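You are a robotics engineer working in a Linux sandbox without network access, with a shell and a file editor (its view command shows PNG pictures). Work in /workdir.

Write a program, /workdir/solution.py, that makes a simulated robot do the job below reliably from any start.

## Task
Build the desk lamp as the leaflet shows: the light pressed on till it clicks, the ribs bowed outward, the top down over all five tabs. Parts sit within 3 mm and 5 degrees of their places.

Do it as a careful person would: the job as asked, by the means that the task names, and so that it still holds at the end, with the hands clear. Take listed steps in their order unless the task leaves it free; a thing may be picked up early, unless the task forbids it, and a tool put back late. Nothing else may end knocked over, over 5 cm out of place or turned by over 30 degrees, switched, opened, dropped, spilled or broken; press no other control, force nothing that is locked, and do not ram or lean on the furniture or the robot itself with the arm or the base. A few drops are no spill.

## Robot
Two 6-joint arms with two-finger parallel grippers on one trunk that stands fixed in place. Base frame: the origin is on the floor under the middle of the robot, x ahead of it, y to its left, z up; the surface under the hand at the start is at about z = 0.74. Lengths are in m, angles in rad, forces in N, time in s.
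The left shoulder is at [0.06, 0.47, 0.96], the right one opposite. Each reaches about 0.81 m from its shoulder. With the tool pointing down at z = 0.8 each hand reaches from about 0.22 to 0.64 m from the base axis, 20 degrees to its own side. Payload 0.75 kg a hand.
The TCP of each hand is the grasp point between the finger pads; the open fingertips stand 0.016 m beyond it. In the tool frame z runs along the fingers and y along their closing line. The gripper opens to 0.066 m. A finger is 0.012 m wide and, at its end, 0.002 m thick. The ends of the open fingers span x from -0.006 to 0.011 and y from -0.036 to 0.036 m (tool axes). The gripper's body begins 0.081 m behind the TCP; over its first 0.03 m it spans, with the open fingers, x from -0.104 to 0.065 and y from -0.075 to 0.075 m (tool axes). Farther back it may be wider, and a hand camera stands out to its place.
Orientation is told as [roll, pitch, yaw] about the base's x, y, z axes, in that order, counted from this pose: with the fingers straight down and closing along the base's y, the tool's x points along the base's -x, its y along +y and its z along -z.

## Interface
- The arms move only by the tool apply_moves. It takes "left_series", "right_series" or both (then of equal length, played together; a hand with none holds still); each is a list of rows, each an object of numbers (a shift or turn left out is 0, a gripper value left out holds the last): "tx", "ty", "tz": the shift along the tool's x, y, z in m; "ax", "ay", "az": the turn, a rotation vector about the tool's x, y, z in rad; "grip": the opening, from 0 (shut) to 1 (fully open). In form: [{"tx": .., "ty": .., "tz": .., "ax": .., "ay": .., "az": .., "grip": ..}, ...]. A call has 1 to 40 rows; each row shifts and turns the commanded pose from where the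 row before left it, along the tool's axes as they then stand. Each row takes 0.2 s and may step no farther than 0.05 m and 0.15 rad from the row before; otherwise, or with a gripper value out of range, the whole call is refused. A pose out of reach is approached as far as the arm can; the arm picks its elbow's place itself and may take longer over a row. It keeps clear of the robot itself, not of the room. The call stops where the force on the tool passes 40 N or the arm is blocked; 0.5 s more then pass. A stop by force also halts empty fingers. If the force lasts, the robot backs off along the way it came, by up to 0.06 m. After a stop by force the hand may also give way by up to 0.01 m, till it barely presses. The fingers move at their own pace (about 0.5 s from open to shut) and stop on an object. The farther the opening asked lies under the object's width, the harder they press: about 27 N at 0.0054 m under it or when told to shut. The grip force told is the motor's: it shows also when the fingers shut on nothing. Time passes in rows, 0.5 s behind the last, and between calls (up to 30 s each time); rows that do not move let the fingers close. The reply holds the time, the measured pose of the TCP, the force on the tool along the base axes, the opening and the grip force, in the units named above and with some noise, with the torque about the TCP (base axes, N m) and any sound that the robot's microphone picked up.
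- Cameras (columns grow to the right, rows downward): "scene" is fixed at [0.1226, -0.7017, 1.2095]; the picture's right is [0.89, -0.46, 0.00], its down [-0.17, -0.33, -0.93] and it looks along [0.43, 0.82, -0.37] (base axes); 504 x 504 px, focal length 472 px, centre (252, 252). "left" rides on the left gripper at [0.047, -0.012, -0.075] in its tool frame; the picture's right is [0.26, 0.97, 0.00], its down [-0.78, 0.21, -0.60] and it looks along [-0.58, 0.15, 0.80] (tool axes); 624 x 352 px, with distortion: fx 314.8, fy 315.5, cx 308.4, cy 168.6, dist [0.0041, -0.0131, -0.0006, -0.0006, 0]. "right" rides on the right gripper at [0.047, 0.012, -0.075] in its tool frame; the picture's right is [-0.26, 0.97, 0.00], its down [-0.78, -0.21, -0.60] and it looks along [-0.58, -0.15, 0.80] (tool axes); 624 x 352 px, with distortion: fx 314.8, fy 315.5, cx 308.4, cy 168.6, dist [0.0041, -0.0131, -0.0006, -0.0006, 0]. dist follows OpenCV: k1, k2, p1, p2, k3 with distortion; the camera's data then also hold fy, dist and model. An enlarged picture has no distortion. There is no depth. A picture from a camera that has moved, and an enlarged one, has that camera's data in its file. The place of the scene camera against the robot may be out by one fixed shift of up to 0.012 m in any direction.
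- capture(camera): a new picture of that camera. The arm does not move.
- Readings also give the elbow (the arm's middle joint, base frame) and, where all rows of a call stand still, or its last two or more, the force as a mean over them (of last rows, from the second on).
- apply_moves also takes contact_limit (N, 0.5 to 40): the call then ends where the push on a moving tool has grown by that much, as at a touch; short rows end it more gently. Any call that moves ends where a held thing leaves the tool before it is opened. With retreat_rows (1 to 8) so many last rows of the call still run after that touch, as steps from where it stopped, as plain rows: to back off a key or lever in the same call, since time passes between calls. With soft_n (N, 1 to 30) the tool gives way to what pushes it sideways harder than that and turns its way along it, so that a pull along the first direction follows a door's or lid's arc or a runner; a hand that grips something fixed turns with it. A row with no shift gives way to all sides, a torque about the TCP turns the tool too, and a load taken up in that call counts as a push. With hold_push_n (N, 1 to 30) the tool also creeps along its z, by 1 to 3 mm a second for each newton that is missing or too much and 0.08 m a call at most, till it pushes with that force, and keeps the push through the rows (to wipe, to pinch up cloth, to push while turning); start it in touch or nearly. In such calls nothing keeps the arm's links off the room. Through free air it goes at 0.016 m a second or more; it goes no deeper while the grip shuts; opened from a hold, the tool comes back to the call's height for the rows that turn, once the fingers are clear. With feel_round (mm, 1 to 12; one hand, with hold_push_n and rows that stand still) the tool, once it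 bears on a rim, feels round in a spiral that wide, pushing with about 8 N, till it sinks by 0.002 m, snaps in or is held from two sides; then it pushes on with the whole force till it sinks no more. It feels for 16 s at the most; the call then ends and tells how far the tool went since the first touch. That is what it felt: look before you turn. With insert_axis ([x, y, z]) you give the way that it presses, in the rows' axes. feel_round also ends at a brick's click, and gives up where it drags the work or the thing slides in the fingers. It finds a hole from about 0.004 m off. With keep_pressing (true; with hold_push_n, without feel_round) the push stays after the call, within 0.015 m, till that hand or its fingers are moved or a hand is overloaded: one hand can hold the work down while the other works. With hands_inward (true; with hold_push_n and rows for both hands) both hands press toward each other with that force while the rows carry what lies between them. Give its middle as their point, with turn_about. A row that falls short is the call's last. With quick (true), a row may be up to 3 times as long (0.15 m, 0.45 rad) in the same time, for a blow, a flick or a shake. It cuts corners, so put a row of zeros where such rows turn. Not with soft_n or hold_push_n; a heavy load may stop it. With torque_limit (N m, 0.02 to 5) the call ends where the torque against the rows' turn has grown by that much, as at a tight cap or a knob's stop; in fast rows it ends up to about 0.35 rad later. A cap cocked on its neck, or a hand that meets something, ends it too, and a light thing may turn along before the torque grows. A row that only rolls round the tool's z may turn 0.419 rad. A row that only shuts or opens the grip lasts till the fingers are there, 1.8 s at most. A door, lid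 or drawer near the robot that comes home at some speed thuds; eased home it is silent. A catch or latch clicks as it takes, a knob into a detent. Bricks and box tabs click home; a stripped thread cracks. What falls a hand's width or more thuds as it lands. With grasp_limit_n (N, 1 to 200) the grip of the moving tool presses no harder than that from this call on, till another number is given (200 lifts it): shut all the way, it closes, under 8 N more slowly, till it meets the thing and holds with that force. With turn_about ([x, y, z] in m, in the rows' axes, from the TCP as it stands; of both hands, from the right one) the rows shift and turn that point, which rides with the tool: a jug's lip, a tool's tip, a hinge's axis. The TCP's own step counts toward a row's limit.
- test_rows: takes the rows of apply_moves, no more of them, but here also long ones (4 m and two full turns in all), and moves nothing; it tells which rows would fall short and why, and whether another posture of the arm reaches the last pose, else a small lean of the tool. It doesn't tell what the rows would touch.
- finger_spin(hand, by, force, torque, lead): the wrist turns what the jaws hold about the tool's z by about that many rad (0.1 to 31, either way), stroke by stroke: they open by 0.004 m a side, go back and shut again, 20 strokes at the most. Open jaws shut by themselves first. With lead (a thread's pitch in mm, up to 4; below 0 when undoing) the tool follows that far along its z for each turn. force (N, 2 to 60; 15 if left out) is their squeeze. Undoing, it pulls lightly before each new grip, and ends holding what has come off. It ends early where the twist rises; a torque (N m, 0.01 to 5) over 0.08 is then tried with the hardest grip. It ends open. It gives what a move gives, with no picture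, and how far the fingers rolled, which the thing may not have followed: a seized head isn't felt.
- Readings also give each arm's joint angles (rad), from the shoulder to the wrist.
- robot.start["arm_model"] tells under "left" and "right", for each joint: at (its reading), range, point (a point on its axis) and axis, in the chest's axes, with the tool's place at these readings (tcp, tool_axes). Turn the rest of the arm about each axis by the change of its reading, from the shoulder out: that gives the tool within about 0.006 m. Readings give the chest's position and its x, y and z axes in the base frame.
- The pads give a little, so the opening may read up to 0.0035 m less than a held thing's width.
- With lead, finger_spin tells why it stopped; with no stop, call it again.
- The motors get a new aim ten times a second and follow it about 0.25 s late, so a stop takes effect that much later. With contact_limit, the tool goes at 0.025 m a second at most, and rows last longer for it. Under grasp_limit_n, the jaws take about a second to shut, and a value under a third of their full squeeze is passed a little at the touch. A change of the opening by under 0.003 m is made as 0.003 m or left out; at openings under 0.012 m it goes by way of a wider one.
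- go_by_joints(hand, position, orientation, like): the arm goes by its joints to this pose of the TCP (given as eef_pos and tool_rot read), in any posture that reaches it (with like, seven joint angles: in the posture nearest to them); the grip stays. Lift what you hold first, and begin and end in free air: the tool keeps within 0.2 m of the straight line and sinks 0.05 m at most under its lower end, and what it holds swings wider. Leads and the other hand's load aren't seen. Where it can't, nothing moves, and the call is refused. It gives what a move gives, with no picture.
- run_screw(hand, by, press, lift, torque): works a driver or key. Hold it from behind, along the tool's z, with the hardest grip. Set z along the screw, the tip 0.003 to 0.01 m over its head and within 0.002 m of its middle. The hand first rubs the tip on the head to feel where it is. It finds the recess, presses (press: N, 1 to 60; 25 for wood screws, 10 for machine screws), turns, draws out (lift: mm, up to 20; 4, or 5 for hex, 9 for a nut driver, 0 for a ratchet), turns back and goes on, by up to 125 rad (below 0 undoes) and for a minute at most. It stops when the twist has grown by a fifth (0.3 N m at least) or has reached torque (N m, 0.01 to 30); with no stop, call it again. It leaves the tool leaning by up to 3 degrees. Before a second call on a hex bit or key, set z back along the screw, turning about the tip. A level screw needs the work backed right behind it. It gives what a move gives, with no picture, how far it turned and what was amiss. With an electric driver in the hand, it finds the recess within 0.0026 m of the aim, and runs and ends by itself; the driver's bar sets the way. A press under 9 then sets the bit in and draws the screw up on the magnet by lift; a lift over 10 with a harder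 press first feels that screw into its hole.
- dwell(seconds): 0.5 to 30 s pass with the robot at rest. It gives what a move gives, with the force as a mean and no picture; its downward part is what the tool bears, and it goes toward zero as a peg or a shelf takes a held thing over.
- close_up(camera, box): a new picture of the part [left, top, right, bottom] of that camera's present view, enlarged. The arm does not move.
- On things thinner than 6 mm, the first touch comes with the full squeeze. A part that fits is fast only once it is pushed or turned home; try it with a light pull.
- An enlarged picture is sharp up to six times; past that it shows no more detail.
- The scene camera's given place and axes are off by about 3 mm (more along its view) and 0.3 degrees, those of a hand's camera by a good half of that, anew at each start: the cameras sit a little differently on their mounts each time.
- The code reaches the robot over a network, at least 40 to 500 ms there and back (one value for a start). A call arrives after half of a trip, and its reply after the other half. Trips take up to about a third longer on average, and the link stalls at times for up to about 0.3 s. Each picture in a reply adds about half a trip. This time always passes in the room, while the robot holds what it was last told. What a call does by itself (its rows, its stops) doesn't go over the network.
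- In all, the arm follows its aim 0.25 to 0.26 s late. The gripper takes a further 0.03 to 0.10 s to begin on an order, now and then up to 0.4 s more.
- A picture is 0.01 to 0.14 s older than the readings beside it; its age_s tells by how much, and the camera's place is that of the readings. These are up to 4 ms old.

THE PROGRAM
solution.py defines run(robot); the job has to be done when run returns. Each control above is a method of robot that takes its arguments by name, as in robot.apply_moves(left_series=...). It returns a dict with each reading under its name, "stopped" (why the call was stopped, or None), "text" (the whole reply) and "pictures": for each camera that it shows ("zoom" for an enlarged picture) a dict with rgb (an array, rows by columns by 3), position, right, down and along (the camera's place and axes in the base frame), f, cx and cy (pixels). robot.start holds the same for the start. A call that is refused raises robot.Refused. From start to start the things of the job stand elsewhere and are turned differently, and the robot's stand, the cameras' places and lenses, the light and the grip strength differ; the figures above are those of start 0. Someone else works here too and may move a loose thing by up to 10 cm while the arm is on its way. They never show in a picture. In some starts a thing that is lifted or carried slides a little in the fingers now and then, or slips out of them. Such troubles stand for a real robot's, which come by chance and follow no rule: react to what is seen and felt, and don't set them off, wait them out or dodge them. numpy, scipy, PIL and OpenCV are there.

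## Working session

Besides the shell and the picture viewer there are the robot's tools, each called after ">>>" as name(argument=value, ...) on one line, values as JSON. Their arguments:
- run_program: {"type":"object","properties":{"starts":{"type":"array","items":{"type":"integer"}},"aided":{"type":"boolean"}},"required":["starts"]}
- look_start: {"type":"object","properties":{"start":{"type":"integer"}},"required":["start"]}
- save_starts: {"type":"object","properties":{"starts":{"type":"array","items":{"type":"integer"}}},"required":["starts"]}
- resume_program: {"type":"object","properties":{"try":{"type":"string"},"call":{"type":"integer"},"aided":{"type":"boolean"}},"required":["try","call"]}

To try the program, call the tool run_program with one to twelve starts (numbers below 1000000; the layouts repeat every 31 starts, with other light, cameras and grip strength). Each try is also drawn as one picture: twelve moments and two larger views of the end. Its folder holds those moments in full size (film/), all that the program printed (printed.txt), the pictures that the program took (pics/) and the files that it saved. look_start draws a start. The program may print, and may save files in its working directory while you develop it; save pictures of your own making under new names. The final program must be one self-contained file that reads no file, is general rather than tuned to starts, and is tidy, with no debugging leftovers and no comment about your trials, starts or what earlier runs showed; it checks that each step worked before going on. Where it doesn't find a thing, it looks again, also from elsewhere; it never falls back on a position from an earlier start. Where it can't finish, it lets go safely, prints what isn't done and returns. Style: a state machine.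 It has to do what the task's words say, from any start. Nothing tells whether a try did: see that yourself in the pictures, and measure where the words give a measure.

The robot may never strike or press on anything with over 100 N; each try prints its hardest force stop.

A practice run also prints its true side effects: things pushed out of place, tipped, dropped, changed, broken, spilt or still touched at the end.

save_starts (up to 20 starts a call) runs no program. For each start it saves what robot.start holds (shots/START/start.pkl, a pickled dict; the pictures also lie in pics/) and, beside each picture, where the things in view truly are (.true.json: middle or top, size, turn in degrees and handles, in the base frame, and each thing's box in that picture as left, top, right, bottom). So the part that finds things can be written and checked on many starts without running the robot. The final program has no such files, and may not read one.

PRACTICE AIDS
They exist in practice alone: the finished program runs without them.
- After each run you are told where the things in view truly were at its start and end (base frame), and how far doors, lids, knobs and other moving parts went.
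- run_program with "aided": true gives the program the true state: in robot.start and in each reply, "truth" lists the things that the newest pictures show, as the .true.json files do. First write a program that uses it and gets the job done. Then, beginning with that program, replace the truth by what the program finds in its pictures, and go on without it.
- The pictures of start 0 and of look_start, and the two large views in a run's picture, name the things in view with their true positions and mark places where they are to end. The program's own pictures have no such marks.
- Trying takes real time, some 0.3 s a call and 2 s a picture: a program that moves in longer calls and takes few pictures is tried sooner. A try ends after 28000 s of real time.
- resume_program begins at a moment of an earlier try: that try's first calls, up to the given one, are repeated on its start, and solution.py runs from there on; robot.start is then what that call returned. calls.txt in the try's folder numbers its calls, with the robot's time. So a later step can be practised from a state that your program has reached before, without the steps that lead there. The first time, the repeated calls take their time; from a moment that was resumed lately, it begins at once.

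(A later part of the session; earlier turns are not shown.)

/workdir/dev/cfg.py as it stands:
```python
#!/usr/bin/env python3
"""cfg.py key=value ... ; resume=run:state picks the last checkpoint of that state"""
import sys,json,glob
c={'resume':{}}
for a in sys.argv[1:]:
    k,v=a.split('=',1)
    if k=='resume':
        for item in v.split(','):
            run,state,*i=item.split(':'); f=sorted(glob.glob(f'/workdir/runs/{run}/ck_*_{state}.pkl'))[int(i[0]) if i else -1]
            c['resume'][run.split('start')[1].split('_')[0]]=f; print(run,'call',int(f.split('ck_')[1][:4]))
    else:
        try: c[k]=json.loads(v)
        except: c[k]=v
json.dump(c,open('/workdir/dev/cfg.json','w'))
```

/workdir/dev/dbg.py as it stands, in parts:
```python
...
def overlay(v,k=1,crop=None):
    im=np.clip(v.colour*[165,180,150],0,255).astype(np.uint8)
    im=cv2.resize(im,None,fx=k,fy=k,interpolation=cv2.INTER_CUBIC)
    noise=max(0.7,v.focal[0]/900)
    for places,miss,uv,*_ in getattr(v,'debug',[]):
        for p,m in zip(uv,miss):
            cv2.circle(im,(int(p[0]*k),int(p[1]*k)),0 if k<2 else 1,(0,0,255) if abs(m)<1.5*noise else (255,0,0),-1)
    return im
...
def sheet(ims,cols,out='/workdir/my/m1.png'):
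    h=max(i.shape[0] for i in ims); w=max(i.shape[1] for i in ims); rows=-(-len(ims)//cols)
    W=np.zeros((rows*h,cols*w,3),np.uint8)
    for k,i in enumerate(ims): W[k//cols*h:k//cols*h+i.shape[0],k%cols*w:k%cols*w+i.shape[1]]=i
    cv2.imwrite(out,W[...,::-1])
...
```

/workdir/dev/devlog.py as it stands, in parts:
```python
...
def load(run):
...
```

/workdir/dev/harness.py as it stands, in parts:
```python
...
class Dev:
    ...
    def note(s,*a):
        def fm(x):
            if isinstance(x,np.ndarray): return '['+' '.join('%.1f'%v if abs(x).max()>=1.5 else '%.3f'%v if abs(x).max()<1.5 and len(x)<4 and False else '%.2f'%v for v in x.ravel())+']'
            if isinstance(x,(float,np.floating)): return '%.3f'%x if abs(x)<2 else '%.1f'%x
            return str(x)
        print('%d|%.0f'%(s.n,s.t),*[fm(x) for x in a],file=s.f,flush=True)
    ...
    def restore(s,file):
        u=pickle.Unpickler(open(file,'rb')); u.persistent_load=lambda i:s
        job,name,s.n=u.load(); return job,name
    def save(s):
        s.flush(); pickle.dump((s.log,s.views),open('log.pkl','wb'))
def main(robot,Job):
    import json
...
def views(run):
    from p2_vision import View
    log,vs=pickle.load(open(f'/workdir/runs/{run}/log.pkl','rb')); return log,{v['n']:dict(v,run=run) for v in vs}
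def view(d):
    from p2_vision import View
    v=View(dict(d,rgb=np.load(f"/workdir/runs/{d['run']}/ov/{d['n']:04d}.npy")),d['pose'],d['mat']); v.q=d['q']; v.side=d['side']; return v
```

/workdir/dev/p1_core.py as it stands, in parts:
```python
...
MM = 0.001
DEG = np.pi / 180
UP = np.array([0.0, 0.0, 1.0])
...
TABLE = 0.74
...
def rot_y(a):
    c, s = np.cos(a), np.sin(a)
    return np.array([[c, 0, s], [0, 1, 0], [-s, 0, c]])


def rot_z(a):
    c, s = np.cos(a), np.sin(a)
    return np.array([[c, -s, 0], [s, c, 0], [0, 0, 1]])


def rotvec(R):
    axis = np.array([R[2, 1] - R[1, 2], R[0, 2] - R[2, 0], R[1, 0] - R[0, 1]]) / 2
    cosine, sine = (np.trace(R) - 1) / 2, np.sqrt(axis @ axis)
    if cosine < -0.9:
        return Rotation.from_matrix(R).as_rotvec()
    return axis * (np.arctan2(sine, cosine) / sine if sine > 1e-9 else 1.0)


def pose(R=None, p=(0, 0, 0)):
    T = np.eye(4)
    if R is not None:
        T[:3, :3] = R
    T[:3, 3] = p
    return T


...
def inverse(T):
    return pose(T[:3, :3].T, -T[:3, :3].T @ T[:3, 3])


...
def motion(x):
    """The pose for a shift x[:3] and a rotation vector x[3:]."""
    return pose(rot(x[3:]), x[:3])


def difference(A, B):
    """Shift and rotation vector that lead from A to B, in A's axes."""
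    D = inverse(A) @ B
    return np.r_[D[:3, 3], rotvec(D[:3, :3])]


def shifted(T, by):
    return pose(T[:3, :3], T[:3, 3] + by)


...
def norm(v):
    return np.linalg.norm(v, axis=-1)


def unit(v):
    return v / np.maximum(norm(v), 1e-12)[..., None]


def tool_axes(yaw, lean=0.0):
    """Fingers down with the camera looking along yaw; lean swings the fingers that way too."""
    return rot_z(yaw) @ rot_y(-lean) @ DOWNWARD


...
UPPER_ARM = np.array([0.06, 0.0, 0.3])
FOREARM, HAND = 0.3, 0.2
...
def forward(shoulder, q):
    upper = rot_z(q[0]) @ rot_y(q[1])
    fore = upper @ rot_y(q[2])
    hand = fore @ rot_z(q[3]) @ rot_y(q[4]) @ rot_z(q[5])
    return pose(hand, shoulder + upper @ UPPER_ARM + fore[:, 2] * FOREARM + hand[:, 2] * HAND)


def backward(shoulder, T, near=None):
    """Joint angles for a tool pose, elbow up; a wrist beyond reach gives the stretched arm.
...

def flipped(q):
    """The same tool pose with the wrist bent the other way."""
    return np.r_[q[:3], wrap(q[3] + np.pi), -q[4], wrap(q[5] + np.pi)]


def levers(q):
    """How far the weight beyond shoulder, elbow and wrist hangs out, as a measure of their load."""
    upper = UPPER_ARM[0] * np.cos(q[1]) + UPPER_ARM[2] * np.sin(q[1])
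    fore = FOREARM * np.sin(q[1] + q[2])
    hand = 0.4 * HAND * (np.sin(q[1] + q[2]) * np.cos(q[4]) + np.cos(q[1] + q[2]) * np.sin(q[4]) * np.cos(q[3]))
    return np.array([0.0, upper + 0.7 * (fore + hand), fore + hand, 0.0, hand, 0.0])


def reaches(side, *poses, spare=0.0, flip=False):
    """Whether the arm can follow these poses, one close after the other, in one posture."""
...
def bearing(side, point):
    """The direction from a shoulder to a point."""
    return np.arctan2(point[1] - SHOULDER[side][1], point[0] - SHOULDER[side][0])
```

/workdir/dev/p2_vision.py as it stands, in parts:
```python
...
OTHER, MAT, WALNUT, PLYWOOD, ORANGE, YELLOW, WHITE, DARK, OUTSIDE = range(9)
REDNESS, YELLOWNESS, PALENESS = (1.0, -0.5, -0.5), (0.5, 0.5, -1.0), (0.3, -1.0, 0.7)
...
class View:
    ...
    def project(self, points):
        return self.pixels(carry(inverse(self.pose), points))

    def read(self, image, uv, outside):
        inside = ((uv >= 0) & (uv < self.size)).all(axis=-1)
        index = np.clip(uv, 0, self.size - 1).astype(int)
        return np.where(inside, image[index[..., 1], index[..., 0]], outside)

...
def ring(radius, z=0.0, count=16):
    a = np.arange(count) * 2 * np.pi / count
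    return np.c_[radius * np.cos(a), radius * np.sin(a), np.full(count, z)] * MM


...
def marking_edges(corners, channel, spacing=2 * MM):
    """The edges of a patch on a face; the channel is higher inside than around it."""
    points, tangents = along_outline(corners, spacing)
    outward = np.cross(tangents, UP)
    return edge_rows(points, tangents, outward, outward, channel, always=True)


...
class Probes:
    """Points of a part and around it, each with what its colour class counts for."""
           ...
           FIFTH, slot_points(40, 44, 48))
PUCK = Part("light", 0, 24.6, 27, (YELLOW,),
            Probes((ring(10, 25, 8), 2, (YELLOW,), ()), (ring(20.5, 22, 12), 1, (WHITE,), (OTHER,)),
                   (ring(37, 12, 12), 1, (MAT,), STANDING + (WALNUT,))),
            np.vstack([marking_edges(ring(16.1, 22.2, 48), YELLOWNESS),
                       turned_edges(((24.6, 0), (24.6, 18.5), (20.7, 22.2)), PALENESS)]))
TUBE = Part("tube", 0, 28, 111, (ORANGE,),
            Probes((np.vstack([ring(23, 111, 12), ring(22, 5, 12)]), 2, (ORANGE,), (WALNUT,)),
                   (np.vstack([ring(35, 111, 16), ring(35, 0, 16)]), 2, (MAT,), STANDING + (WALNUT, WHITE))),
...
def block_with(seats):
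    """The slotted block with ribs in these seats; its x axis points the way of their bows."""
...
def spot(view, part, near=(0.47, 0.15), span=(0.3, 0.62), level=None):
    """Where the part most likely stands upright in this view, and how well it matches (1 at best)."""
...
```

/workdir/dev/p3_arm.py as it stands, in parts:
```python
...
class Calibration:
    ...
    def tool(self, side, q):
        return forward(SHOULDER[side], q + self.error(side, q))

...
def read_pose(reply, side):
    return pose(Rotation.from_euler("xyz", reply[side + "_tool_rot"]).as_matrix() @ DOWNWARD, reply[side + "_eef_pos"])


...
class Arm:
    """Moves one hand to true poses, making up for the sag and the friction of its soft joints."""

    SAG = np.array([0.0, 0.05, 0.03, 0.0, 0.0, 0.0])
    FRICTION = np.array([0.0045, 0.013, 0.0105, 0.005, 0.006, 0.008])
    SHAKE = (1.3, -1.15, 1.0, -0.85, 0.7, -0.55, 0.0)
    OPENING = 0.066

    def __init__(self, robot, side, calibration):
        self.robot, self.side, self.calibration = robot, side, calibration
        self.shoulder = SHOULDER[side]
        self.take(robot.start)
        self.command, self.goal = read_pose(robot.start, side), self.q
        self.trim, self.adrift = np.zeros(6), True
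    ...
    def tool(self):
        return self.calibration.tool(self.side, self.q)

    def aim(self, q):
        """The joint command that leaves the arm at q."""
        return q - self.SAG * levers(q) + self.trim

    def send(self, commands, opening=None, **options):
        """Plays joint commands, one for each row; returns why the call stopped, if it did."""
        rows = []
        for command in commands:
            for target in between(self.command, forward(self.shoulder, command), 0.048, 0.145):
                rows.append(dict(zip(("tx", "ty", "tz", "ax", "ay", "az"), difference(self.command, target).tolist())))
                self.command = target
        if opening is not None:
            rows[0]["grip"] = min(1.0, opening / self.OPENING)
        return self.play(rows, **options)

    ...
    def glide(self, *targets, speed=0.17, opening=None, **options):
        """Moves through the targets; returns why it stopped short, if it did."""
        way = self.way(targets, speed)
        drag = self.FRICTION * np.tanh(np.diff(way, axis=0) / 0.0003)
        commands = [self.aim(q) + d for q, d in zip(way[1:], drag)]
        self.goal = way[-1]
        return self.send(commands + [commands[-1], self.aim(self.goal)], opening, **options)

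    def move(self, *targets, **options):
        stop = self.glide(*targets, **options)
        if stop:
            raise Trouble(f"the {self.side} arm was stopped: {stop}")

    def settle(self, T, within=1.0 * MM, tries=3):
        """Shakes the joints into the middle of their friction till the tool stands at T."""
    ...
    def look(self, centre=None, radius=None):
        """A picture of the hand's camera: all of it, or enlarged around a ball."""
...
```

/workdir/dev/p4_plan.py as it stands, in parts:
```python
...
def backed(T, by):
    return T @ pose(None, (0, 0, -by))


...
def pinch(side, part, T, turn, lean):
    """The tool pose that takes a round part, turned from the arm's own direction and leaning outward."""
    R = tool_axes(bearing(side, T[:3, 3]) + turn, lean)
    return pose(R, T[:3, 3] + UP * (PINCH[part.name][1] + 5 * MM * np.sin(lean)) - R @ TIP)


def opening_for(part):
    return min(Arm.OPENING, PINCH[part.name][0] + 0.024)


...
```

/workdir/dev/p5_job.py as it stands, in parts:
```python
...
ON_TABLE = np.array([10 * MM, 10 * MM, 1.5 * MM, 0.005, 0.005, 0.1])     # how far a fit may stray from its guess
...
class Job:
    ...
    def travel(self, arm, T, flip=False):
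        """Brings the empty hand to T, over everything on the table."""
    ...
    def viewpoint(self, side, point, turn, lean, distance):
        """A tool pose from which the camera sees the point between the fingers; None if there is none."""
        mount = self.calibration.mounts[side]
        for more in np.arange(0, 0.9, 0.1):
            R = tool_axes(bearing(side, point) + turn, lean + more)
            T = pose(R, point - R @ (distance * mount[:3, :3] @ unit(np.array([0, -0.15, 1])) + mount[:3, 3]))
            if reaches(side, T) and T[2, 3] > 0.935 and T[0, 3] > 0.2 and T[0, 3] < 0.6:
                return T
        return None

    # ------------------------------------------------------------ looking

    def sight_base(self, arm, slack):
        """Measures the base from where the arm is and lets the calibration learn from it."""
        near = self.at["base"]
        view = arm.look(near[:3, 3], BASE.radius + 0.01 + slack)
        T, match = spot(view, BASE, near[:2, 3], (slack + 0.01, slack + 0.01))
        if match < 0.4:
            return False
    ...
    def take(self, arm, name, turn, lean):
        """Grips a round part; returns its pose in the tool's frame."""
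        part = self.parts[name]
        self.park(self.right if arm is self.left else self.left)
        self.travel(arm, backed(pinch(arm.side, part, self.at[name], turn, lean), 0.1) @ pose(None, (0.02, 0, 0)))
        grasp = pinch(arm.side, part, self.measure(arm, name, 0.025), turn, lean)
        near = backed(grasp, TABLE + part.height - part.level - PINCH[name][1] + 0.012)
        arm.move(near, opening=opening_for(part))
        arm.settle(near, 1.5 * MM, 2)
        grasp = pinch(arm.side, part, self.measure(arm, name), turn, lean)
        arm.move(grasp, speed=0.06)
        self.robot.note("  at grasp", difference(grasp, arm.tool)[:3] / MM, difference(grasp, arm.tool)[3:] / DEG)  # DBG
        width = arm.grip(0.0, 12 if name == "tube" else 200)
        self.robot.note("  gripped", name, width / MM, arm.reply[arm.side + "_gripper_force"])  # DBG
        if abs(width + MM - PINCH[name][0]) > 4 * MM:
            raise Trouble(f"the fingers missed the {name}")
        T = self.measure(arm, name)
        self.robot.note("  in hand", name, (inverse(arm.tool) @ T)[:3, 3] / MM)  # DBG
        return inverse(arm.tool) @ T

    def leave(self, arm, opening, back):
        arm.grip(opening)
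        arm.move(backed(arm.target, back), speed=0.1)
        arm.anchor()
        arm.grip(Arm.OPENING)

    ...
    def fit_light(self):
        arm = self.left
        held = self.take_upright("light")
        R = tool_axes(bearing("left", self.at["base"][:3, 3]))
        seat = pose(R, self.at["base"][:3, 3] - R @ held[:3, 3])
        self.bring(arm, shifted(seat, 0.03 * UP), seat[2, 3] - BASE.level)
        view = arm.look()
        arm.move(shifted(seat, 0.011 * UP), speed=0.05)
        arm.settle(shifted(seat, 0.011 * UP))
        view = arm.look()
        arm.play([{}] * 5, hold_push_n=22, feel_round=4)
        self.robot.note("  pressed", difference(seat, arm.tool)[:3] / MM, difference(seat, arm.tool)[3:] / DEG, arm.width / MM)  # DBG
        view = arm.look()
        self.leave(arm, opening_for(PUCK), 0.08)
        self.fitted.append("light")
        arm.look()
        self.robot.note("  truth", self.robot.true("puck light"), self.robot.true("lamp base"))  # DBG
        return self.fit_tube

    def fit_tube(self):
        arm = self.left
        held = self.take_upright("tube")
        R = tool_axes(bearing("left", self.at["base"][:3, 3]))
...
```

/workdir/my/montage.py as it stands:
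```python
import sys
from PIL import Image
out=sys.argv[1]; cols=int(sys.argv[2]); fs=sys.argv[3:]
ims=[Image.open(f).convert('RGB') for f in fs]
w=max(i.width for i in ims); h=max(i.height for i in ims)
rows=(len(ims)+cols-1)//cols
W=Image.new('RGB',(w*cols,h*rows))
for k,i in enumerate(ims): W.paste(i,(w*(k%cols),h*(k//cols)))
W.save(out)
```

View /workdir/my/m1.png

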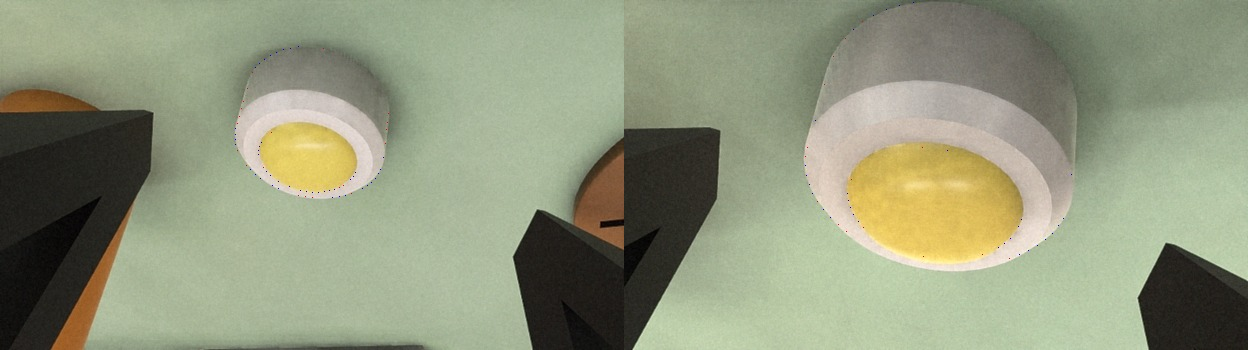

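```bash
cd /workdir/dev; cat > t7.py <<'E'
from p5_job import *
import harness, dbg, pickle
log,vs=harness.views('014_start0')
ims=[]
for n,d in vs.items():
    v=harness.view(d)
    T,m=spot(v,PUCK,(0.574,0.173),(0.02,0.02))
    T,sh,c=fit(v,PUCK.edges,T,ON_TABLE,5*MM)
    print(n,T[:3,3]/MM,sh,c)
    places,miss,uv,found,normals=v.debug[-1]
    scale=v.focal[0]/norm(T[:3,3]-v.pose[:3,3])
    for r,z in sorted(set((round(np.hypot(*f[:2])/MM,1),round(f[2]/MM,1)) for f in found)):
        k=(abs(np.hypot(*found[:,:2].T)/MM-r)<0.1)&(abs(found[:,2]/MM-z)<0.1)
        print(r,z,k.sum(),np.round(miss[k]/scale/MM,1))
    im=dbg.overlay(v,3); c=(v.project(T[:3,3]+0.012*UP)*3).astype(int); ims.append(im[max(0,c[1]-430):c[1]+430,c[0]-450:c[0]+450])
dbg.sheet(ims,2)
E
python3 t7.py
```

```text
81 [578.55671344 169.96145274 739.66664481] 0.625 60
16.1 22.2 33 [-0.7 -0.4 -0.2  0.1  0.1  0.   0.1  0.   0.   0.   0.  -0.1  0.  -0.
 -0.1 -0.  -0.  -0.1 -0.   0.  -0.1 -0.1 -0.  -0.1 -0.  -0.   0.   0.1
  0.   0.1  0.1 -0.2 -0.7]
20.7 22.2 9 [-0.2 -0.3 -0.2 -0.2 -0.2 -0.2 -0.1 -0.2 -0.1]
24.6 0.0 7 [ 0.1 -0.1 -0.2  0.   0.1  0.  -0.1]
24.6 18.5 14 [-0.2  0.1  0.2  0.1  0.  -0.   0.   0.   0.1  0.2  0.3  0.2  0.3  0.1]
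84 [577.55507704 170.59834625 739.89978951] 0.7204301075268817 67
16.1 22.2 36 [-0.7 -0.4 -0.1  0.1  0.1  0.1  0.1  0.1 -0.   0.  -0.  -0.  -0.  -0.1
  0.  -0.1 -0.1 -0.1 -0.1 -0.1 -0.  -0.  -0.1 -0.  -0.  -0.   0.   0.1
  0.1  0.1  0.1 -0.1 -0.4 -0.6 -0.5 -0.3]
20.7 22.2 14 [-0.1 -0.1 -0.2 -0.2 -0.2 -0.1 -0.1 -0.  -0.1 -0.1 -0.1 -0.1 -0.1 -0.1]
24.6 0.0 12 [-0.1  0.  -0.  -0.   0.3 -0.   0.  -0.1  0.1 -0.  -0.   0.1]
24.6 18.5 11 [ 0.3  0.3  0.2  0.1  0.1 -0.1  0.   0.1  0.2  0.2  0.4]
```

View /workdir/my/m1.png

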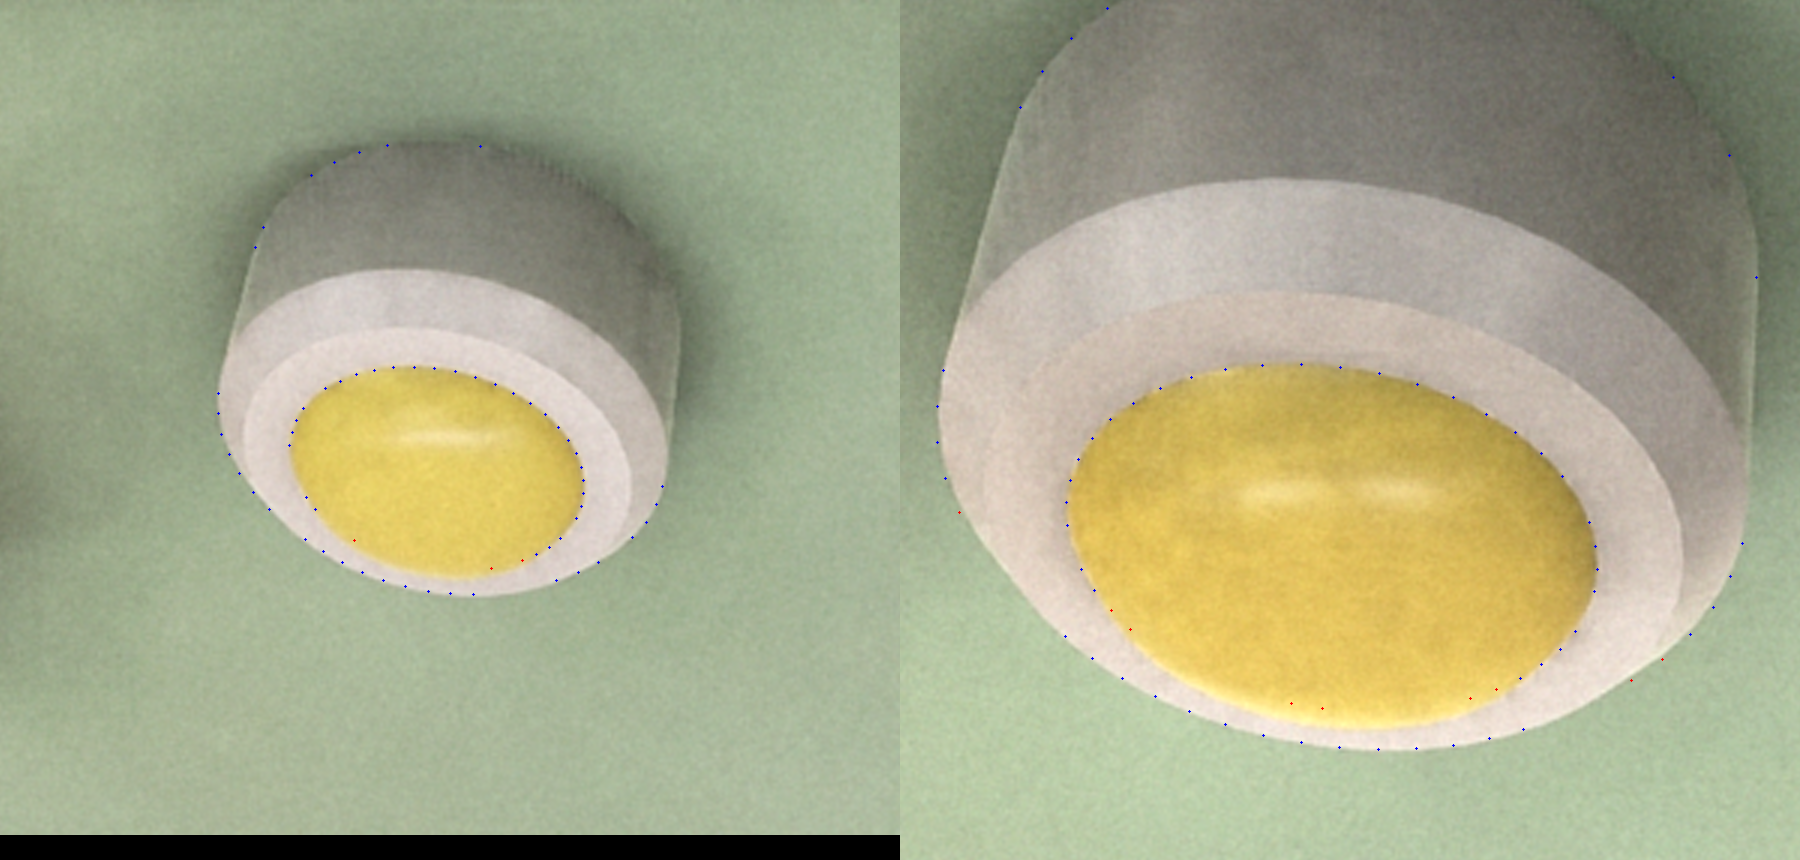

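```bash
cd /workdir/dev && python3 - <<'E'
s=open('harness.py').read()
s=s.replace("""        job,name,s.n=u.load(); return job,name""","""        job,name,s.n=u.load()
        import p2_vision as V
        job.parts={"base": V.BASE, "light": V.PUCK, "tube": V.TUBE, "top": V.TOP, "block": V.block_with(job.seats)}
        return job,name""")
open('harness.py','w').write(s)
s=open('p2_vision.py').read()
s=s.replace("marking_edges(ring(16.1, 22.2, 48), YELLOWNESS)","marking_edges(ring(16.05, 22.1, 48), YELLOWNESS)").replace("((24.6, 0), (24.6, 18.5), (20.7, 22.2))","((24.5, 0), (24.5, 18.4), (20.8, 22.1))").replace('"light", 0, 24.6','"light", 0, 24.5')
open('p2_vision.py','w').write(s)
E
```

```text
(no output)
```

>>> resume_program(try="012_start0", call=77, aided=true)

```text
start 0: the program ran to its end; ended at 211 s after 44 calls; force stops 0; side effects: none; picture: runs/015_start0/film.png
truly, at the start (base frame, m): lamp base middle [0.426, 0.095, 0.756], turned -87.0 degrees; shade tube middle [0.576, 0.069, 0.795], turned -148.0 degrees; plywood rib middle [0.513, -0.091, 0.816], turned 161.0 degrees; plywood rib middle [0.499, -0.135, 0.816], turned 161.0 degrees; plywood rib middle [0.484, -0.179, 0.816], turned 161.0 degrees; plywood rib middle [0.469, -0.222, 0.816], turned 161.0 degrees; plywood rib middle [0.455, -0.266, 0.816], turned 161.0 degrees; lamp top middle [0.641, 0.318, 0.753], turned 76.0 degrees; puck light middle [0.574, 0.173, 0.753], turned 45.0 degrees; slotted block middle [0.491, -0.181, 0.75], turned -109.0 degrees
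truly, at the end (base frame, m): lamp base middle [0.432, 0.261, 0.756], turned -98.0 degrees; shade tube middle [0.576, 0.069, 0.795], turned -148.0 degrees; plywood rib middle [0.513, -0.091, 0.816], turned 161.0 degrees; plywood rib middle [0.499, -0.135, 0.816], turned 161.0 degrees; plywood rib middle [0.484, -0.179, 0.816], turned 161.0 degrees; plywood rib middle [0.469, -0.222, 0.816], turned 161.0 degrees; plywood rib middle [0.455, -0.266, 0.816], turned 161.0 degrees; lamp top middle [0.641, 0.318, 0.753], turned 76.0 degrees; puck light middle [0.432, 0.261, 0.782], turned 71.0 degrees; slotted block middle [0.491, -0.181, 0.75], turned -109.0 degrees; leaflet middle [0.88, -0.029, 0.873], turned -87.0 degrees
CRASH Trouble('the tube is not where it was')
```

```bash
cd /workdir; cat runs/015_start0/notes.txt | cut -c1-430
```

```text
77|125 resumed (np.float64(0.005410127789705856), '/workdir/runs/012_start0/ck_0077_fit_light.pkl') /workdir/runs/015_start0
77|125 == fit_light real 0
77|125   shift light left [480.0 125.0 740.0] 0 0.500
81|133   measure light 1.000 0.698 67 d [-4.7 0.8 0.4] tilt 0.339
83|137    settle left [-2.5 0.4 -0.9] [-0.09 -0.30 0.11] trim [-0.1 2.9 1.6 -2.3 0.0 2.4]
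84|139    settle left [0.91 0.36 0.37] [-0.11 -0.07 -0.04] trim [-0.0 3.3 -2.0 -6.2 4.2 6.6]
85|139   measure light 1.000 0.677 65 d [-0.52 0.29 -0.09] tilt 0.408
86|142   at grasp [0.72 0.08 0.36] [-0.01 -0.01 -0.05]
87|143   gripped light 47.2 27.3
88|143   measure light 1.000 0.667 60 d [-0.83 -0.20 -0.01] tilt 0.257
88|143   in hand light [6.8 -0.3 23.4]
90|150   put light [-1.07 0.40 1.45] 47.2
97|162   measure light 1.000 0.844 81 d [3.4 -2.7 0.4] tilt 0.018
99|166    settle left [-0.58 -0.72 0.19] [0.31 -0.03 0.21] trim [-0.2 1.1 1.6 -1.8 1.3 2.0]
100|166   measure light 1.000 0.947 89 d [-0.19 0.48 0.11] tilt 0.131
101|169   at grasp [1.2 -0.8 2.3] [0.25 0.25 0.30]
102|170   gripped light 47.5 26.8
103|170   measure light 1.000 0.816 71 d [-1.9 -1.1 0.8] tilt 0.182
103|170   in hand light [3.8 -0.2 19.4]
107|180    settle left [0.9 -0.8 2.0] [0.09 0.10 0.20] trim [0.8 -1.2 -1.0 -0.2 4.8 -0.8]
108|182    settle left [2.2 0.3 1.9] [0.08 0.39 0.03] trim [-0.3 -2.7 -4.7 1.3 4.6 -3.2]
109|184    settle left [0.17 0.80 0.25] [-0.07 0.21 -0.20] trim [-1.3 -4.2 -2.6 0.0 1.1 -0.7]
111|199   >> stopped in row 5 (left hand): it sank and bears again, or is held from two sides; the commanded pose is now the measured one | the left tool went since the first touch: [-0.0053, 0.0029, -0.0057] / stopped in row 5 (left hand): it sank and bears again, or is held from two sides; the commanded pose is now the measured one
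111|199   pressed [1.7 0.6 -3.2] [0.4 -1.8 0.5] 47.5
117|204   truth [{'name': 'puck light', 'centre': [0.432, 0.261, 0.782], 'size': [0.049, 0.049, 0.027], 'yaw': 71.0, 'tilt': 1, 'foot_top_z': [0.768, 0.796]}] [{'name': 'lamp base', 'centre': [0.432, 0.261, 0.756], 'size': [0.144, 0.144, 0.033], 'yaw': -98.0, 'tilt': 0, 'foot_top_z': [0.74, 0.773]}]
117|204 == fit_tube real 115
117|204   shift tube left [480.0 125.0 740.0] 0 0.500
Traceback (most recent call last):
  File "/workdir/dev/harness.py", line 60, in main
    job.run(getattr(job,cfg.get('state') or name))
    ~~~~~~~^^^^^^^^^^^^^^^^^^^^^^^^^^^^^^^^^^^^^^^
  File "/workdir/dev/p5_job.py", line 35, in run
    state = state()
  File "/workdir/dev/p5_job.py", line 271, in fit_tube
    held = self.take_upright("tube")
  File "/workdir/dev/p5_job.py", line 244, in take_upright
    self.shift(name, np.zeros((0, 4)), self.obstacles(name))
    ~~~~~~~~~~^^^^^^^^^^^^^^^^^^^^^^^^^^^^^^^^^^^^^^^^^^^^^^
  File "/workdir/dev/p5_job.py", line 186, in shift
    held = self.take(arm, name, turn, lean)
  File "/workdir/dev/p5_job.py", line 156, in take
    grasp = pinch(arm.side, part, self.measure(arm, name, 0.025), turn, lean)
                                  ~~~~~~~~~~~~^^^^^^^^^^^^^^^^^^
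  File "/workdir/dev/p5_job.py", line 140, in measure
    raise Trouble(f"the {name} is not where it was")
p1_core.Trouble: the tube is not where it was
```

```bash
cd /workdir; python3 - <<'E'
import pickle
log,_=pickle.load(open('/workdir/runs/015_start0/log.pkl','rb'))
for n,name,k,r,tag in log:
    if n in (109,111,113): print(n,{a:b for a,b in k.items() if 'series' not in a}); print('\n'.join(l for l in r['text'].split('\n') if not l.startswith(('right','chest'))))
E
python3 my/montage.py my/m1.png 3 $(ls runs/015_start0/ov/*.jpg | tail -9)
```

```text
109 {}
time_s: 184.2
left_eef_pos: [0.4357, 0.2639, 0.7964]
left_tool_rot: [-0.002, 0.049, -0.518]
left_wrist_force: [-0.3, 0.1, -1.7]
left_moment: [-0.01, -0.02, -0.03]
left_grip_width: 0.0475
left_gripper_force: 26.5
left_joint angles: [0.501, 0.545, 0.0, 1.712, 0.002, 0.935, -0.019]
left_elbow: [0.241, 0.3712, 1.186]
left joints allow a turn about the tool's z of: [2.967, -2.967]
111 {'hold_push_n': 22, 'feel_round': 4}
time_s: 199.0
left_eef_pos: [0.4343, 0.2644, 0.7885]
left_tool_rot: [-0.01, 0.014, -0.53]
left_wrist_force: [-2.5, 0.3, 4.5]
left_mean force: [-0.36, -0.3, 8.69]
left_moment: [-0.04, -0.03, 0.0]
left_grip_width: 0.0475
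left_gripper_force: 27.0
left_joint angles: [0.497, 0.539, 0.0, 1.754, 0.014, 0.862, -0.044]
left_elbow: [0.24, 0.372, 1.1871]
left joints allow a turn about the tool's z of: [2.967, -2.967]
the left tool went since the first touch: [-0.0053, 0.0029, -0.0057]
stopped in row 5 (left hand): it sank and bears again, or is held from two sides; the commanded pose is now the measured one
113 {}
time_s: 200.4
left_eef_pos: [0.4339, 0.2646, 0.7886]
left_tool_rot: [-0.01, 0.016, -0.53]
left_wrist_force: [-0.8, 0.1, -0.1]
left_mean force: [-0.1, 0.35, 0.33]
left_moment: [-0.04, -0.02, 0.01]
left_grip_width: 0.0653
left_gripper_force: 0.0
left_joint angles: [0.497, 0.539, 0.0, 1.754, 0.014, 0.864, -0.044]
left_elbow: [0.24, 0.372, 1.1871]
left joints allow a turn about the tool's z of: [2.967, -2.967]
```

View /workdir/my/m1.png

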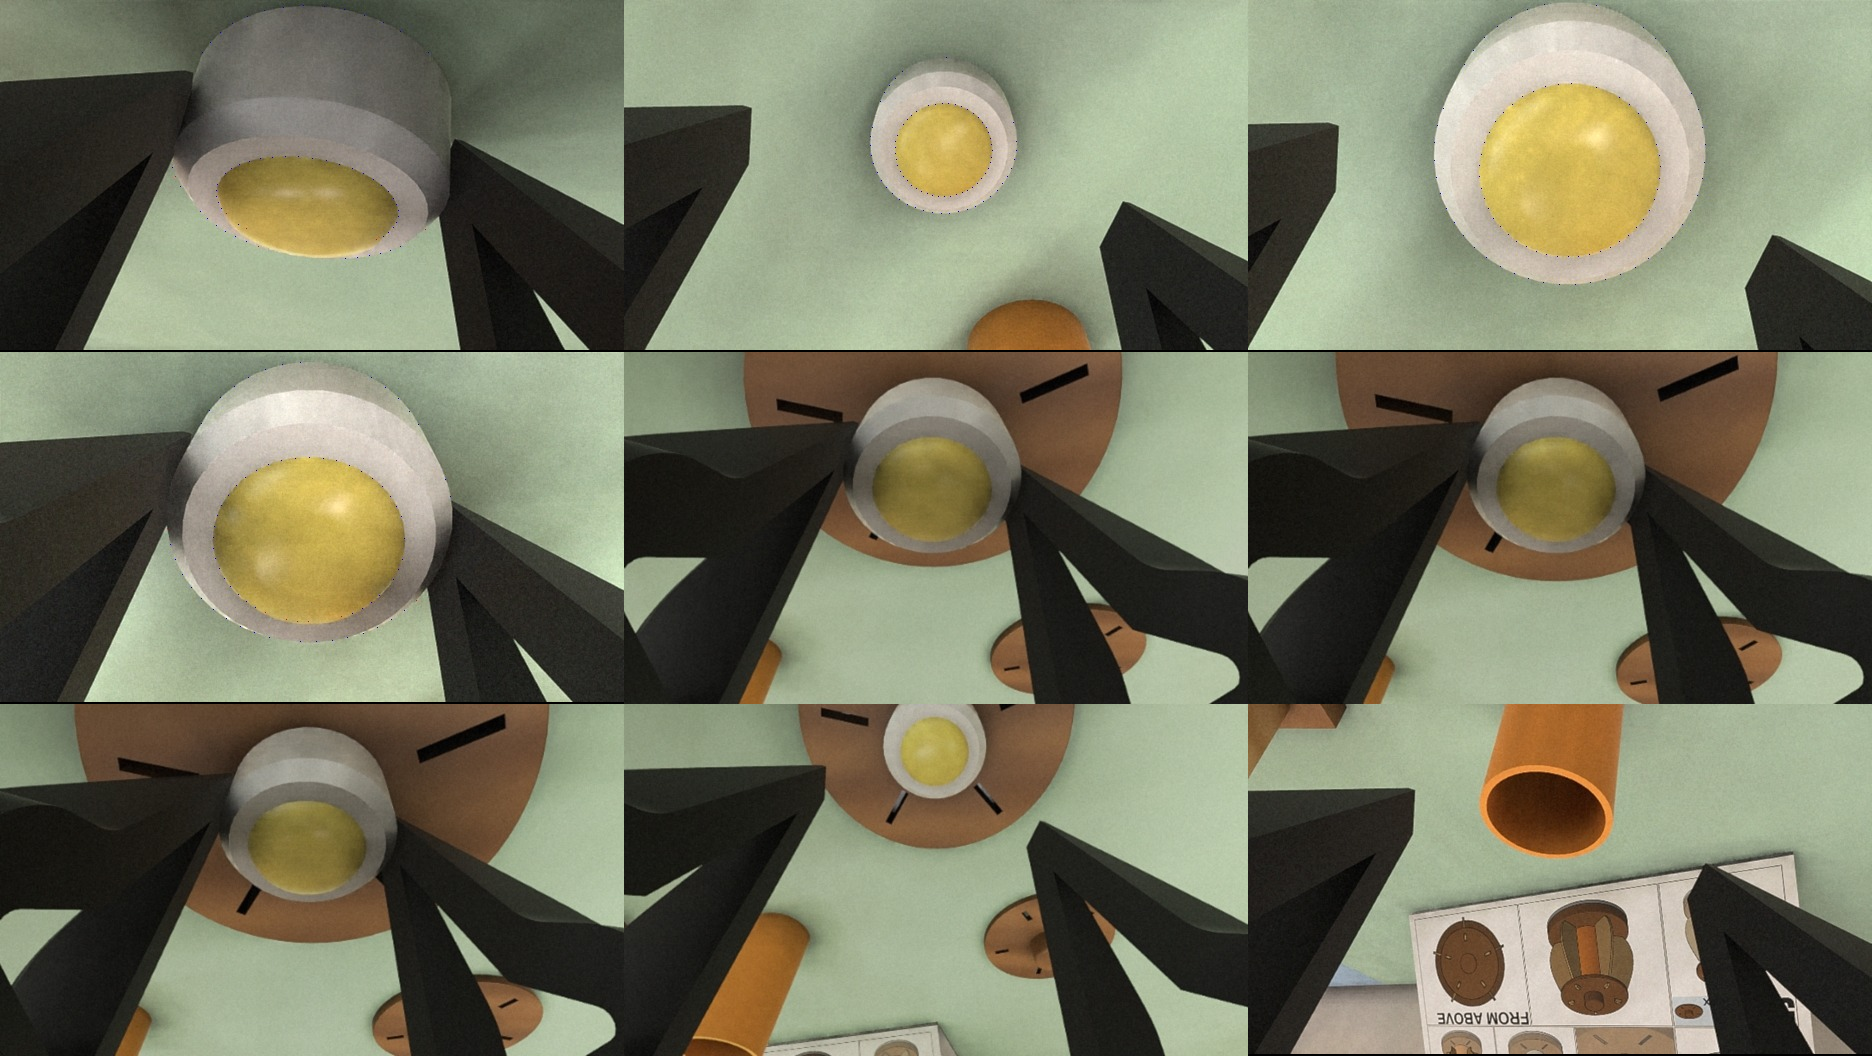

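```bash
cd /workdir/dev; cat > t7.py <<'E'
from p5_job import *
import harness, dbg, pickle,sys
log,vs=harness.views('015_start0')
job=harness.Dev.restore(type('X',(),{})(), '/workdir/runs/015_start0/ck_0117_fit_tube.pkl')[0]
ims=[]
held=None
for n in (103,105,110,112):
    d=vs[n]; v=harness.view(d); tool=job.calibration.tool('left',d['q'])
    g=tool@pose(DOWNWARD,(0.0038,0,0.0194))
    T,sh,c=fit(v,PUCK.edges,g,np.array([.01,.01,.01,.3,.3,.01]),5*MM)
    H=inverse(tool)@T
    print(n,H[:3,3]/MM,H[:3,2]/DEG,sh,c,'world',(T[:3,3]-job.at['base'][:3,3])/MM,T[:3,2]/DEG)
    ims.append(dbg.overlay(v,1))
dbg.sheet(ims,2)
E
python3 t7.py
```

```text
103 [ 3.79881754 -0.16173006 19.38628727] [ 4.02011750e-02 -4.15097625e-01 -5.72942617e+01] 0.8314606741573034 74 world [  43.114345   -136.66266966  -23.64457883] [-2.67100007e-01  4.97732073e-02  5.72951353e+01]
105 [ 3.84401159 -0.19120669 19.31143913] [ 3.12740848e-02 -4.47271381e-01 -5.72940252e+01] 0.7790697674418605 67 world [-4.63806827  0.75663954 27.08655286] [ 0.40679161 -0.76864636 57.2891792 ]
110 [ 3.82708914 -0.20704576 19.30309386] [  0.09059202  -0.36952618 -57.29451626] 0.8117647058823529 69 world [ 0.03577732 -0.07725393 11.04742892] [-0.14439258 -0.43493032 57.29394677]
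112 [ 5.70443603 -0.33314746 18.37584962] [ -8.59625579   0.21340612 -56.64684629] 0.6352941176470588 54 world [-2.31170629  0.98451674  4.1303889 ] [ 6.21792342 -2.79901385 56.88856915]
```

```bash
cd /workdir/dev; cat > t8.py <<'E'
from p5_job import *
import pickle,sys
def jac(sh,q):
    T=forward(sh,q); J=np.zeros((6,6))
    for k in range(6):
        d=np.zeros(6); d[k]=1e-6; B=forward(sh,q+d); J[:3,k]=(B[:3,3]-T[:3,3])/1e-6; J[3:,k]=rotvec(B[:3,:3]@T[:3,:3].T)/1e-6
    return J
X=[];Y=[];L=[]
for run in ['012_start0','012_start5','012_start19','012_start30','015_start0']:
    log,_=pickle.load(open(f'/workdir/runs/{run}/log.pkl','rb')); cmd={}
    for n,name,k,r,tag in log:
        if name=='go_by_joints':
            s=k['hand']; cmd[s]=pose(Rotation.from_euler('xyz',k['orientation']).as_matrix()@DOWNWARD,k['position'])
        elif name=='apply_moves':
            s='left' if 'left_series' in k else 'right'
            if r['stopped'] or 'hold_push_n' in k: cmd.pop(s,None)
            if s not in cmd: continue
            for row in k[s+'_series']: cmd[s]=cmd[s]@motion(np.array([row.get(a,0) for a in ('tx','ty','tz','ax','ay','az')]))
        else: continue
        q=backward(SHOULDER[s],read_pose(r,s),np.delete(r[s+'_joint angles'],2)*JOINT_SIGNS[s]); qc=backward(SHOULDER[s],cmd[s],q)
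        W=np.r_[r.get(s+'_mean force',r[s+'_wrist_force']),r[s+'_moment']]
        X.append(qc-q); Y.append(-jac(SHOULDER[s],q).T@W); L.append(levers(q))
X,Y,L=map(np.array,(X,Y,L)); print(len(X))
for j in range(6):
    A=np.c_[Y[:,j],L[:,j],np.ones(len(X))]; c=np.linalg.lstsq(A,X[:,j],rcond=None)[0]
    A2=np.c_[X[:,j],L[:,j],np.ones(len(X))]; c2=np.linalg.lstsq(A2,Y[:,j],rcond=None)[0]
    print(j,'K',1/c[0],c2[0],'lever',c[1],'const',c[2],'res',np.std(A@c-X[:,j]),'sd',X[:,j].std(),Y[:,j].std())
E
python3 t8.py
```

```text
241
0 K 155.15505068067742 34.66898930436992 lever 0.0 const 0.0004751395926568062 res 0.0037027412424961853 sd 0.0042018245899357745 0.30817078707216
1 K -351.42578297053586 -12.922028841834914 lever -0.022181409344149725 const -0.009274529145645145 res 0.006535944388606477 sd 0.00692103288850034 0.4508211773155252
2 K 165.47569575126406 72.6860843962887 lever 0.0023563944206687806 const -0.009890588956344025 res 0.005400364739147934 sd 0.007218825553327862 0.7935361784679553
3 K 284.75431719987597 4.134300561845251 lever 0.0 const -0.000499641137649847 res 0.0034502505624216147 sd 0.003475573449557704 0.11925117111382469
4 K 560.3522573627868 21.224359062556772 lever -0.07592039687209998 const -0.00031517030073567365 res 0.00456479198458682 sd 0.004813563180602085 0.5079296409940321
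5 K 13.10974440773019 3.0196676630554133 lever 0.0 const 0.0005629899183474257 res 0.004622365476711101 sd 0.0052688296634134804 0.033150558144685136
```

```bash
cd /workdir/dev && python3 - <<'E'
s=open('p1_core.py').read()
s=s.replace('''def flipped(q):''','''def jacobian(shoulder, q, point):
    """How a point that rides with the tool shifts and turns for each joint's turn."""
    upper = rot_z(q[0]) @ rot_y(q[1])
    fore = upper @ rot_y(q[2])
    wrist = fore @ rot_z(q[3])
    axes = np.array([UP, upper[:, 1], upper[:, 1], fore[:, 2], wrist[:, 1], (wrist @ rot_y(q[4]))[:, 2]])
    elbow = shoulder + upper @ UPPER_ARM
    places = np.array([shoulder] * 2 + [elbow] + [elbow + fore[:, 2] * FOREARM] * 3)
    return np.c_[np.cross(axes, point - places), axes].T


def flipped(q):''')
open('p1_core.py','w').write(s)
s=open('p3_arm.py').read()
s=s.replace('''    SHAKE = (''','''    STIFFNESS = np.array([100.0, 100.0, 100.0, 30.0, 30.0, 15.0])
    SHAKE = (''')
s=s.replace('''    def send(self''','''    def give(self, force, point):
        """How far the joint commands must lead for the tool to push with this force at this point."""
        return jacobian(self.shoulder, self.q, point)[:3].T @ force / self.STIFFNESS

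    @property
    def force(self):
        """The force on the tool."""
        return np.array(self.reply.get(self.side + "_mean force", self.reply[self.side + "_wrist_force"]))

    def send(self''')
open('p3_arm.py','w').write(s)
s=open('p2_vision.py').read()
s=s.replace('''            Probes((np.vstack([ring(23, 111, 12), ring(22, 5, 12)]), 2, (ORANGE,), (WALNUT,)),''','''            Probes((np.vstack([ring(25.5, 111, 12), ring(23, 55, 8), ring(23, 5, 12)]), 2, (ORANGE,), (WALNUT,)),''')
open('p2_vision.py','w').write(s)
s=open('p5_job.py').read()
a=s.index('        view = arm.look()\n        arm.move(shifted(seat, 0.011'); b=s.index('        self.leave(arm, opening_for(PUCK)')
s=s[:a]+'''        arm.move(shifted(seat, 0.011 * UP), speed=0.05)
        arm.settle(shifted(seat, 0.011 * UP))
        arm.glide(seat, speed=0.02)
        self.robot.note("  lowered", difference(seat, arm.tool)[:3] / MM, difference(seat, arm.tool)[3:] / DEG, arm.force)  # DBG
        q0 = arm.q
        R = rot_z(bearing("left", seat[:3, 3]))
        rec = []
        for F in [(0,0,-5),(0,0,-10),(5,0,-10),(-5,0,-10),(0,5,-10),(0,-5,-10),(0,0,-10),(0,0,-15),(0,0,-20),(0,0,-25),(0,0,-30),(0,0,-15),(0,0,0)]:
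            c = arm.aim(q0) + arm.give(R @ F, self.at["base"][:3, 3])
            arm.send([c] * 4)
            tau = -jacobian(arm.shoulder, arm.q, forward(arm.shoulder, arm.q)[:3, 3]).T @ np.r_[arm.force, arm.reply["left_moment"]]
            rec.append((c - arm.aim(arm.q), tau))
            self.robot.note("  push", F, difference(seat, arm.tool)[:3] / MM, difference(seat, arm.tool)[3:] / DEG, R.T @ arm.force, "lead", rec[-1][0] * 1000, "tau", tau * 10)  # DBG
        view = arm.look()
'''+s[b:]
s=s.replace('''        self.travel(arm, backed(pinch(arm.side, part, self.at[name], turn, lean), 0.1) @ pose(None, (0.02, 0, 0)))
        grasp =''','''        middle = self.at[name][:3, 3] + UP * (TABLE + part.height / 2 - part.level)
        self.travel(arm, self.viewpoint(arm.side, middle, turn, max(lean - 0.3, -0.2), 0.27))
        grasp =''')
s=s.replace('''        arm.move(near, opening=opening_for(part))
''','''        arm.move(backed(near, 0.04), near, opening=opening_for(part))
''')
open('p5_job.py','w').write(s)
E
./cfg.py resume=012_start0:fit_light,012_start5:fit_light,012_start19:fit_light
```

```text
012_start0 call 77
012_start5 call 76
012_start19 call 83
```

>>> resume_program(try="012_start5", call=76, aided=true)

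```text
start 5: the program ran to its end; ended at 138 s after 1 calls; force stops 0; side effects: none; picture: runs/016_start5/film.png
truly, at the start (base frame, m): lamp base middle [0.579, 0.13, 0.756], turned -130.0 degrees; shade tube middle [0.413, 0.049, 0.795], turned -73.0 degrees; plywood rib middle [0.3, -0.053, 0.816], turned -146.0 degrees; plywood rib middle [0.325, -0.091, 0.816], turned -146.0 degrees; plywood rib middle [0.351, -0.129, 0.816], turned -146.0 degrees; plywood rib middle [0.377, -0.167, 0.816], turned -146.0 degrees; plywood rib middle [0.403, -0.206, 0.816], turned -146.0 degrees; lamp top middle [0.457, 0.501, 0.753], turned -91.0 degrees; puck light middle [0.328, 0.219, 0.753], turned 13.0 degrees; slotted block middle [0.357, -0.126, 0.75], turned -56.0 degrees
truly, at the end (base frame, m): lamp base middle [0.444, 0.27, 0.756], turned -136.0 degrees; shade tube middle [0.413, 0.049, 0.795], turned -73.0 degrees; plywood rib middle [0.3, -0.053, 0.816], turned -146.0 degrees; plywood rib middle [0.325, -0.091, 0.816], turned -146.0 degrees; plywood rib middle [0.351, -0.129, 0.816], turned -146.0 degrees; plywood rib middle [0.377, -0.167, 0.816], turned -146.0 degrees; plywood rib middle [0.403, -0.206, 0.816], turned -146.0 degrees; lamp top middle [0.457, 0.501, 0.753], turned -91.0 degrees; puck light middle [0.328, 0.219, 0.753], turned 13.0 degrees; leaflet middle [0.808, 0.215, 0.873], turned -91.0 degrees; slotted block middle [0.357, -0.126, 0.75], turned -56.0 degrees
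CRASH TypeError("'NoneType' object is not subscriptable")
```

```bash
cd /workdir; cat runs/016_start5/notes.txt | cut -c1-330
```

```text
76|136 resumed (np.float64(0.003308445888901597), '/workdir/runs/012_start5/ck_0076_fit_light.pkl') /workdir/runs/016_start5
76|136 == fit_light real 0
Traceback (most recent call last):
  File "/workdir/dev/harness.py", line 60, in main
    job.run(getattr(job,cfg.get('state') or name))
    ~~~~~~~^^^^^^^^^^^^^^^^^^^^^^^^^^^^^^^^^^^^^^^
  File "/workdir/dev/p5_job.py", line 35, in run
    state = state()
  File "/workdir/dev/p5_job.py", line 253, in fit_light
    held = self.take_upright("light")
  File "/workdir/dev/p5_job.py", line 247, in take_upright
    held = self.take(self.left, name, turn, lean)
  File "/workdir/dev/p5_job.py", line 156, in take
    self.travel(arm, self.viewpoint(arm.side, middle, turn, max(lean - 0.3, -0.2), 0.27))
    ~~~~~~~~~~~^^^^^^^^^^^^^^^^^^^^^^^^^^^^^^^^^^^^^^^^^^^^^^^^^^^^^^^^^^^^^^^^^^^^^^^^^^
  File "/workdir/dev/p5_job.py", line 61, in travel
    over = raised(arm.side, T, CRUISE)
  File "/workdir/dev/p4_plan.py", line 58, in raised
    T = shifted(T, UP * max(0.0, z - T[2, 3]))
                                     ~^^^^^^
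TypeError: 'NoneType' object is not subscriptable
```

```bash
cd /workdir/dev && python3 - <<'E'
s=open('p5_job.py').read()
a=s.index('        for more in np.arange(0, 0.9, 0.1):'); b=s.index('    # ------------------------------------------------------------ looking')
s=s[:a]+'''        for more in np.arange(0, 1.1, 0.1):
            R = tool_axes(bearing(side, point) + turn, lean + more)
            for farther in (0.0, 0.03, 0.06, 0.1):
                sight = (distance + farther) * mount[:3, :3] @ unit(np.array([0, -0.15, 1]))
                T = pose(R, point - R @ (sight + mount[:3, 3]))
                if reaches(side, T) and T[2, 3] > 0.935 and 0.2 < T[0, 3] < 0.6:
                    return T
        return None

'''+s[b:]
open('p5_job.py','w').write(s)
E
```

```text
(no output)
```

>>> resume_program(try="012_start5", call=76, aided=true)

```text
start 5: the program ran to its end; ended at 265 s after 69 calls; force stops 2, the hardest at 46 N; side effects: none; picture: runs/017_start5/film.png
truly, at the start (base frame, m): lamp base middle [0.579, 0.13, 0.756], turned -130.0 degrees; shade tube middle [0.413, 0.049, 0.795], turned -73.0 degrees; plywood rib middle [0.3, -0.053, 0.816], turned -146.0 degrees; plywood rib middle [0.325, -0.091, 0.816], turned -146.0 degrees; plywood rib middle [0.351, -0.129, 0.816], turned -146.0 degrees; plywood rib middle [0.377, -0.167, 0.816], turned -146.0 degrees; plywood rib middle [0.403, -0.206, 0.816], turned -146.0 degrees; lamp top middle [0.457, 0.501, 0.753], turned -91.0 degrees; puck light middle [0.328, 0.219, 0.753], turned 13.0 degrees; slotted block middle [0.357, -0.126, 0.75], turned -56.0 degrees
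truly, at the end (base frame, m): lamp base middle [0.443, 0.27, 0.756], turned -136.0 degrees; shade tube middle [0.444, 0.27, 0.82], turned -45.0 degrees; plywood rib middle [0.3, -0.053, 0.816], turned -146.0 degrees; plywood rib middle [0.325, -0.091, 0.816], turned -146.0 degrees; plywood rib middle [0.351, -0.129, 0.816], turned -146.0 degrees; plywood rib middle [0.377, -0.167, 0.816], turned -146.0 degrees; plywood rib middle [0.403, -0.206, 0.816], turned -146.0 degrees; lamp top middle [0.457, 0.501, 0.753], turned -91.0 degrees; puck light middle [0.443, 0.27, 0.778], turned 13.0 degrees; slotted block middle [0.357, -0.126, 0.75], turned -56.0 degrees
CRASH Trouble('the block is not where it was')
```

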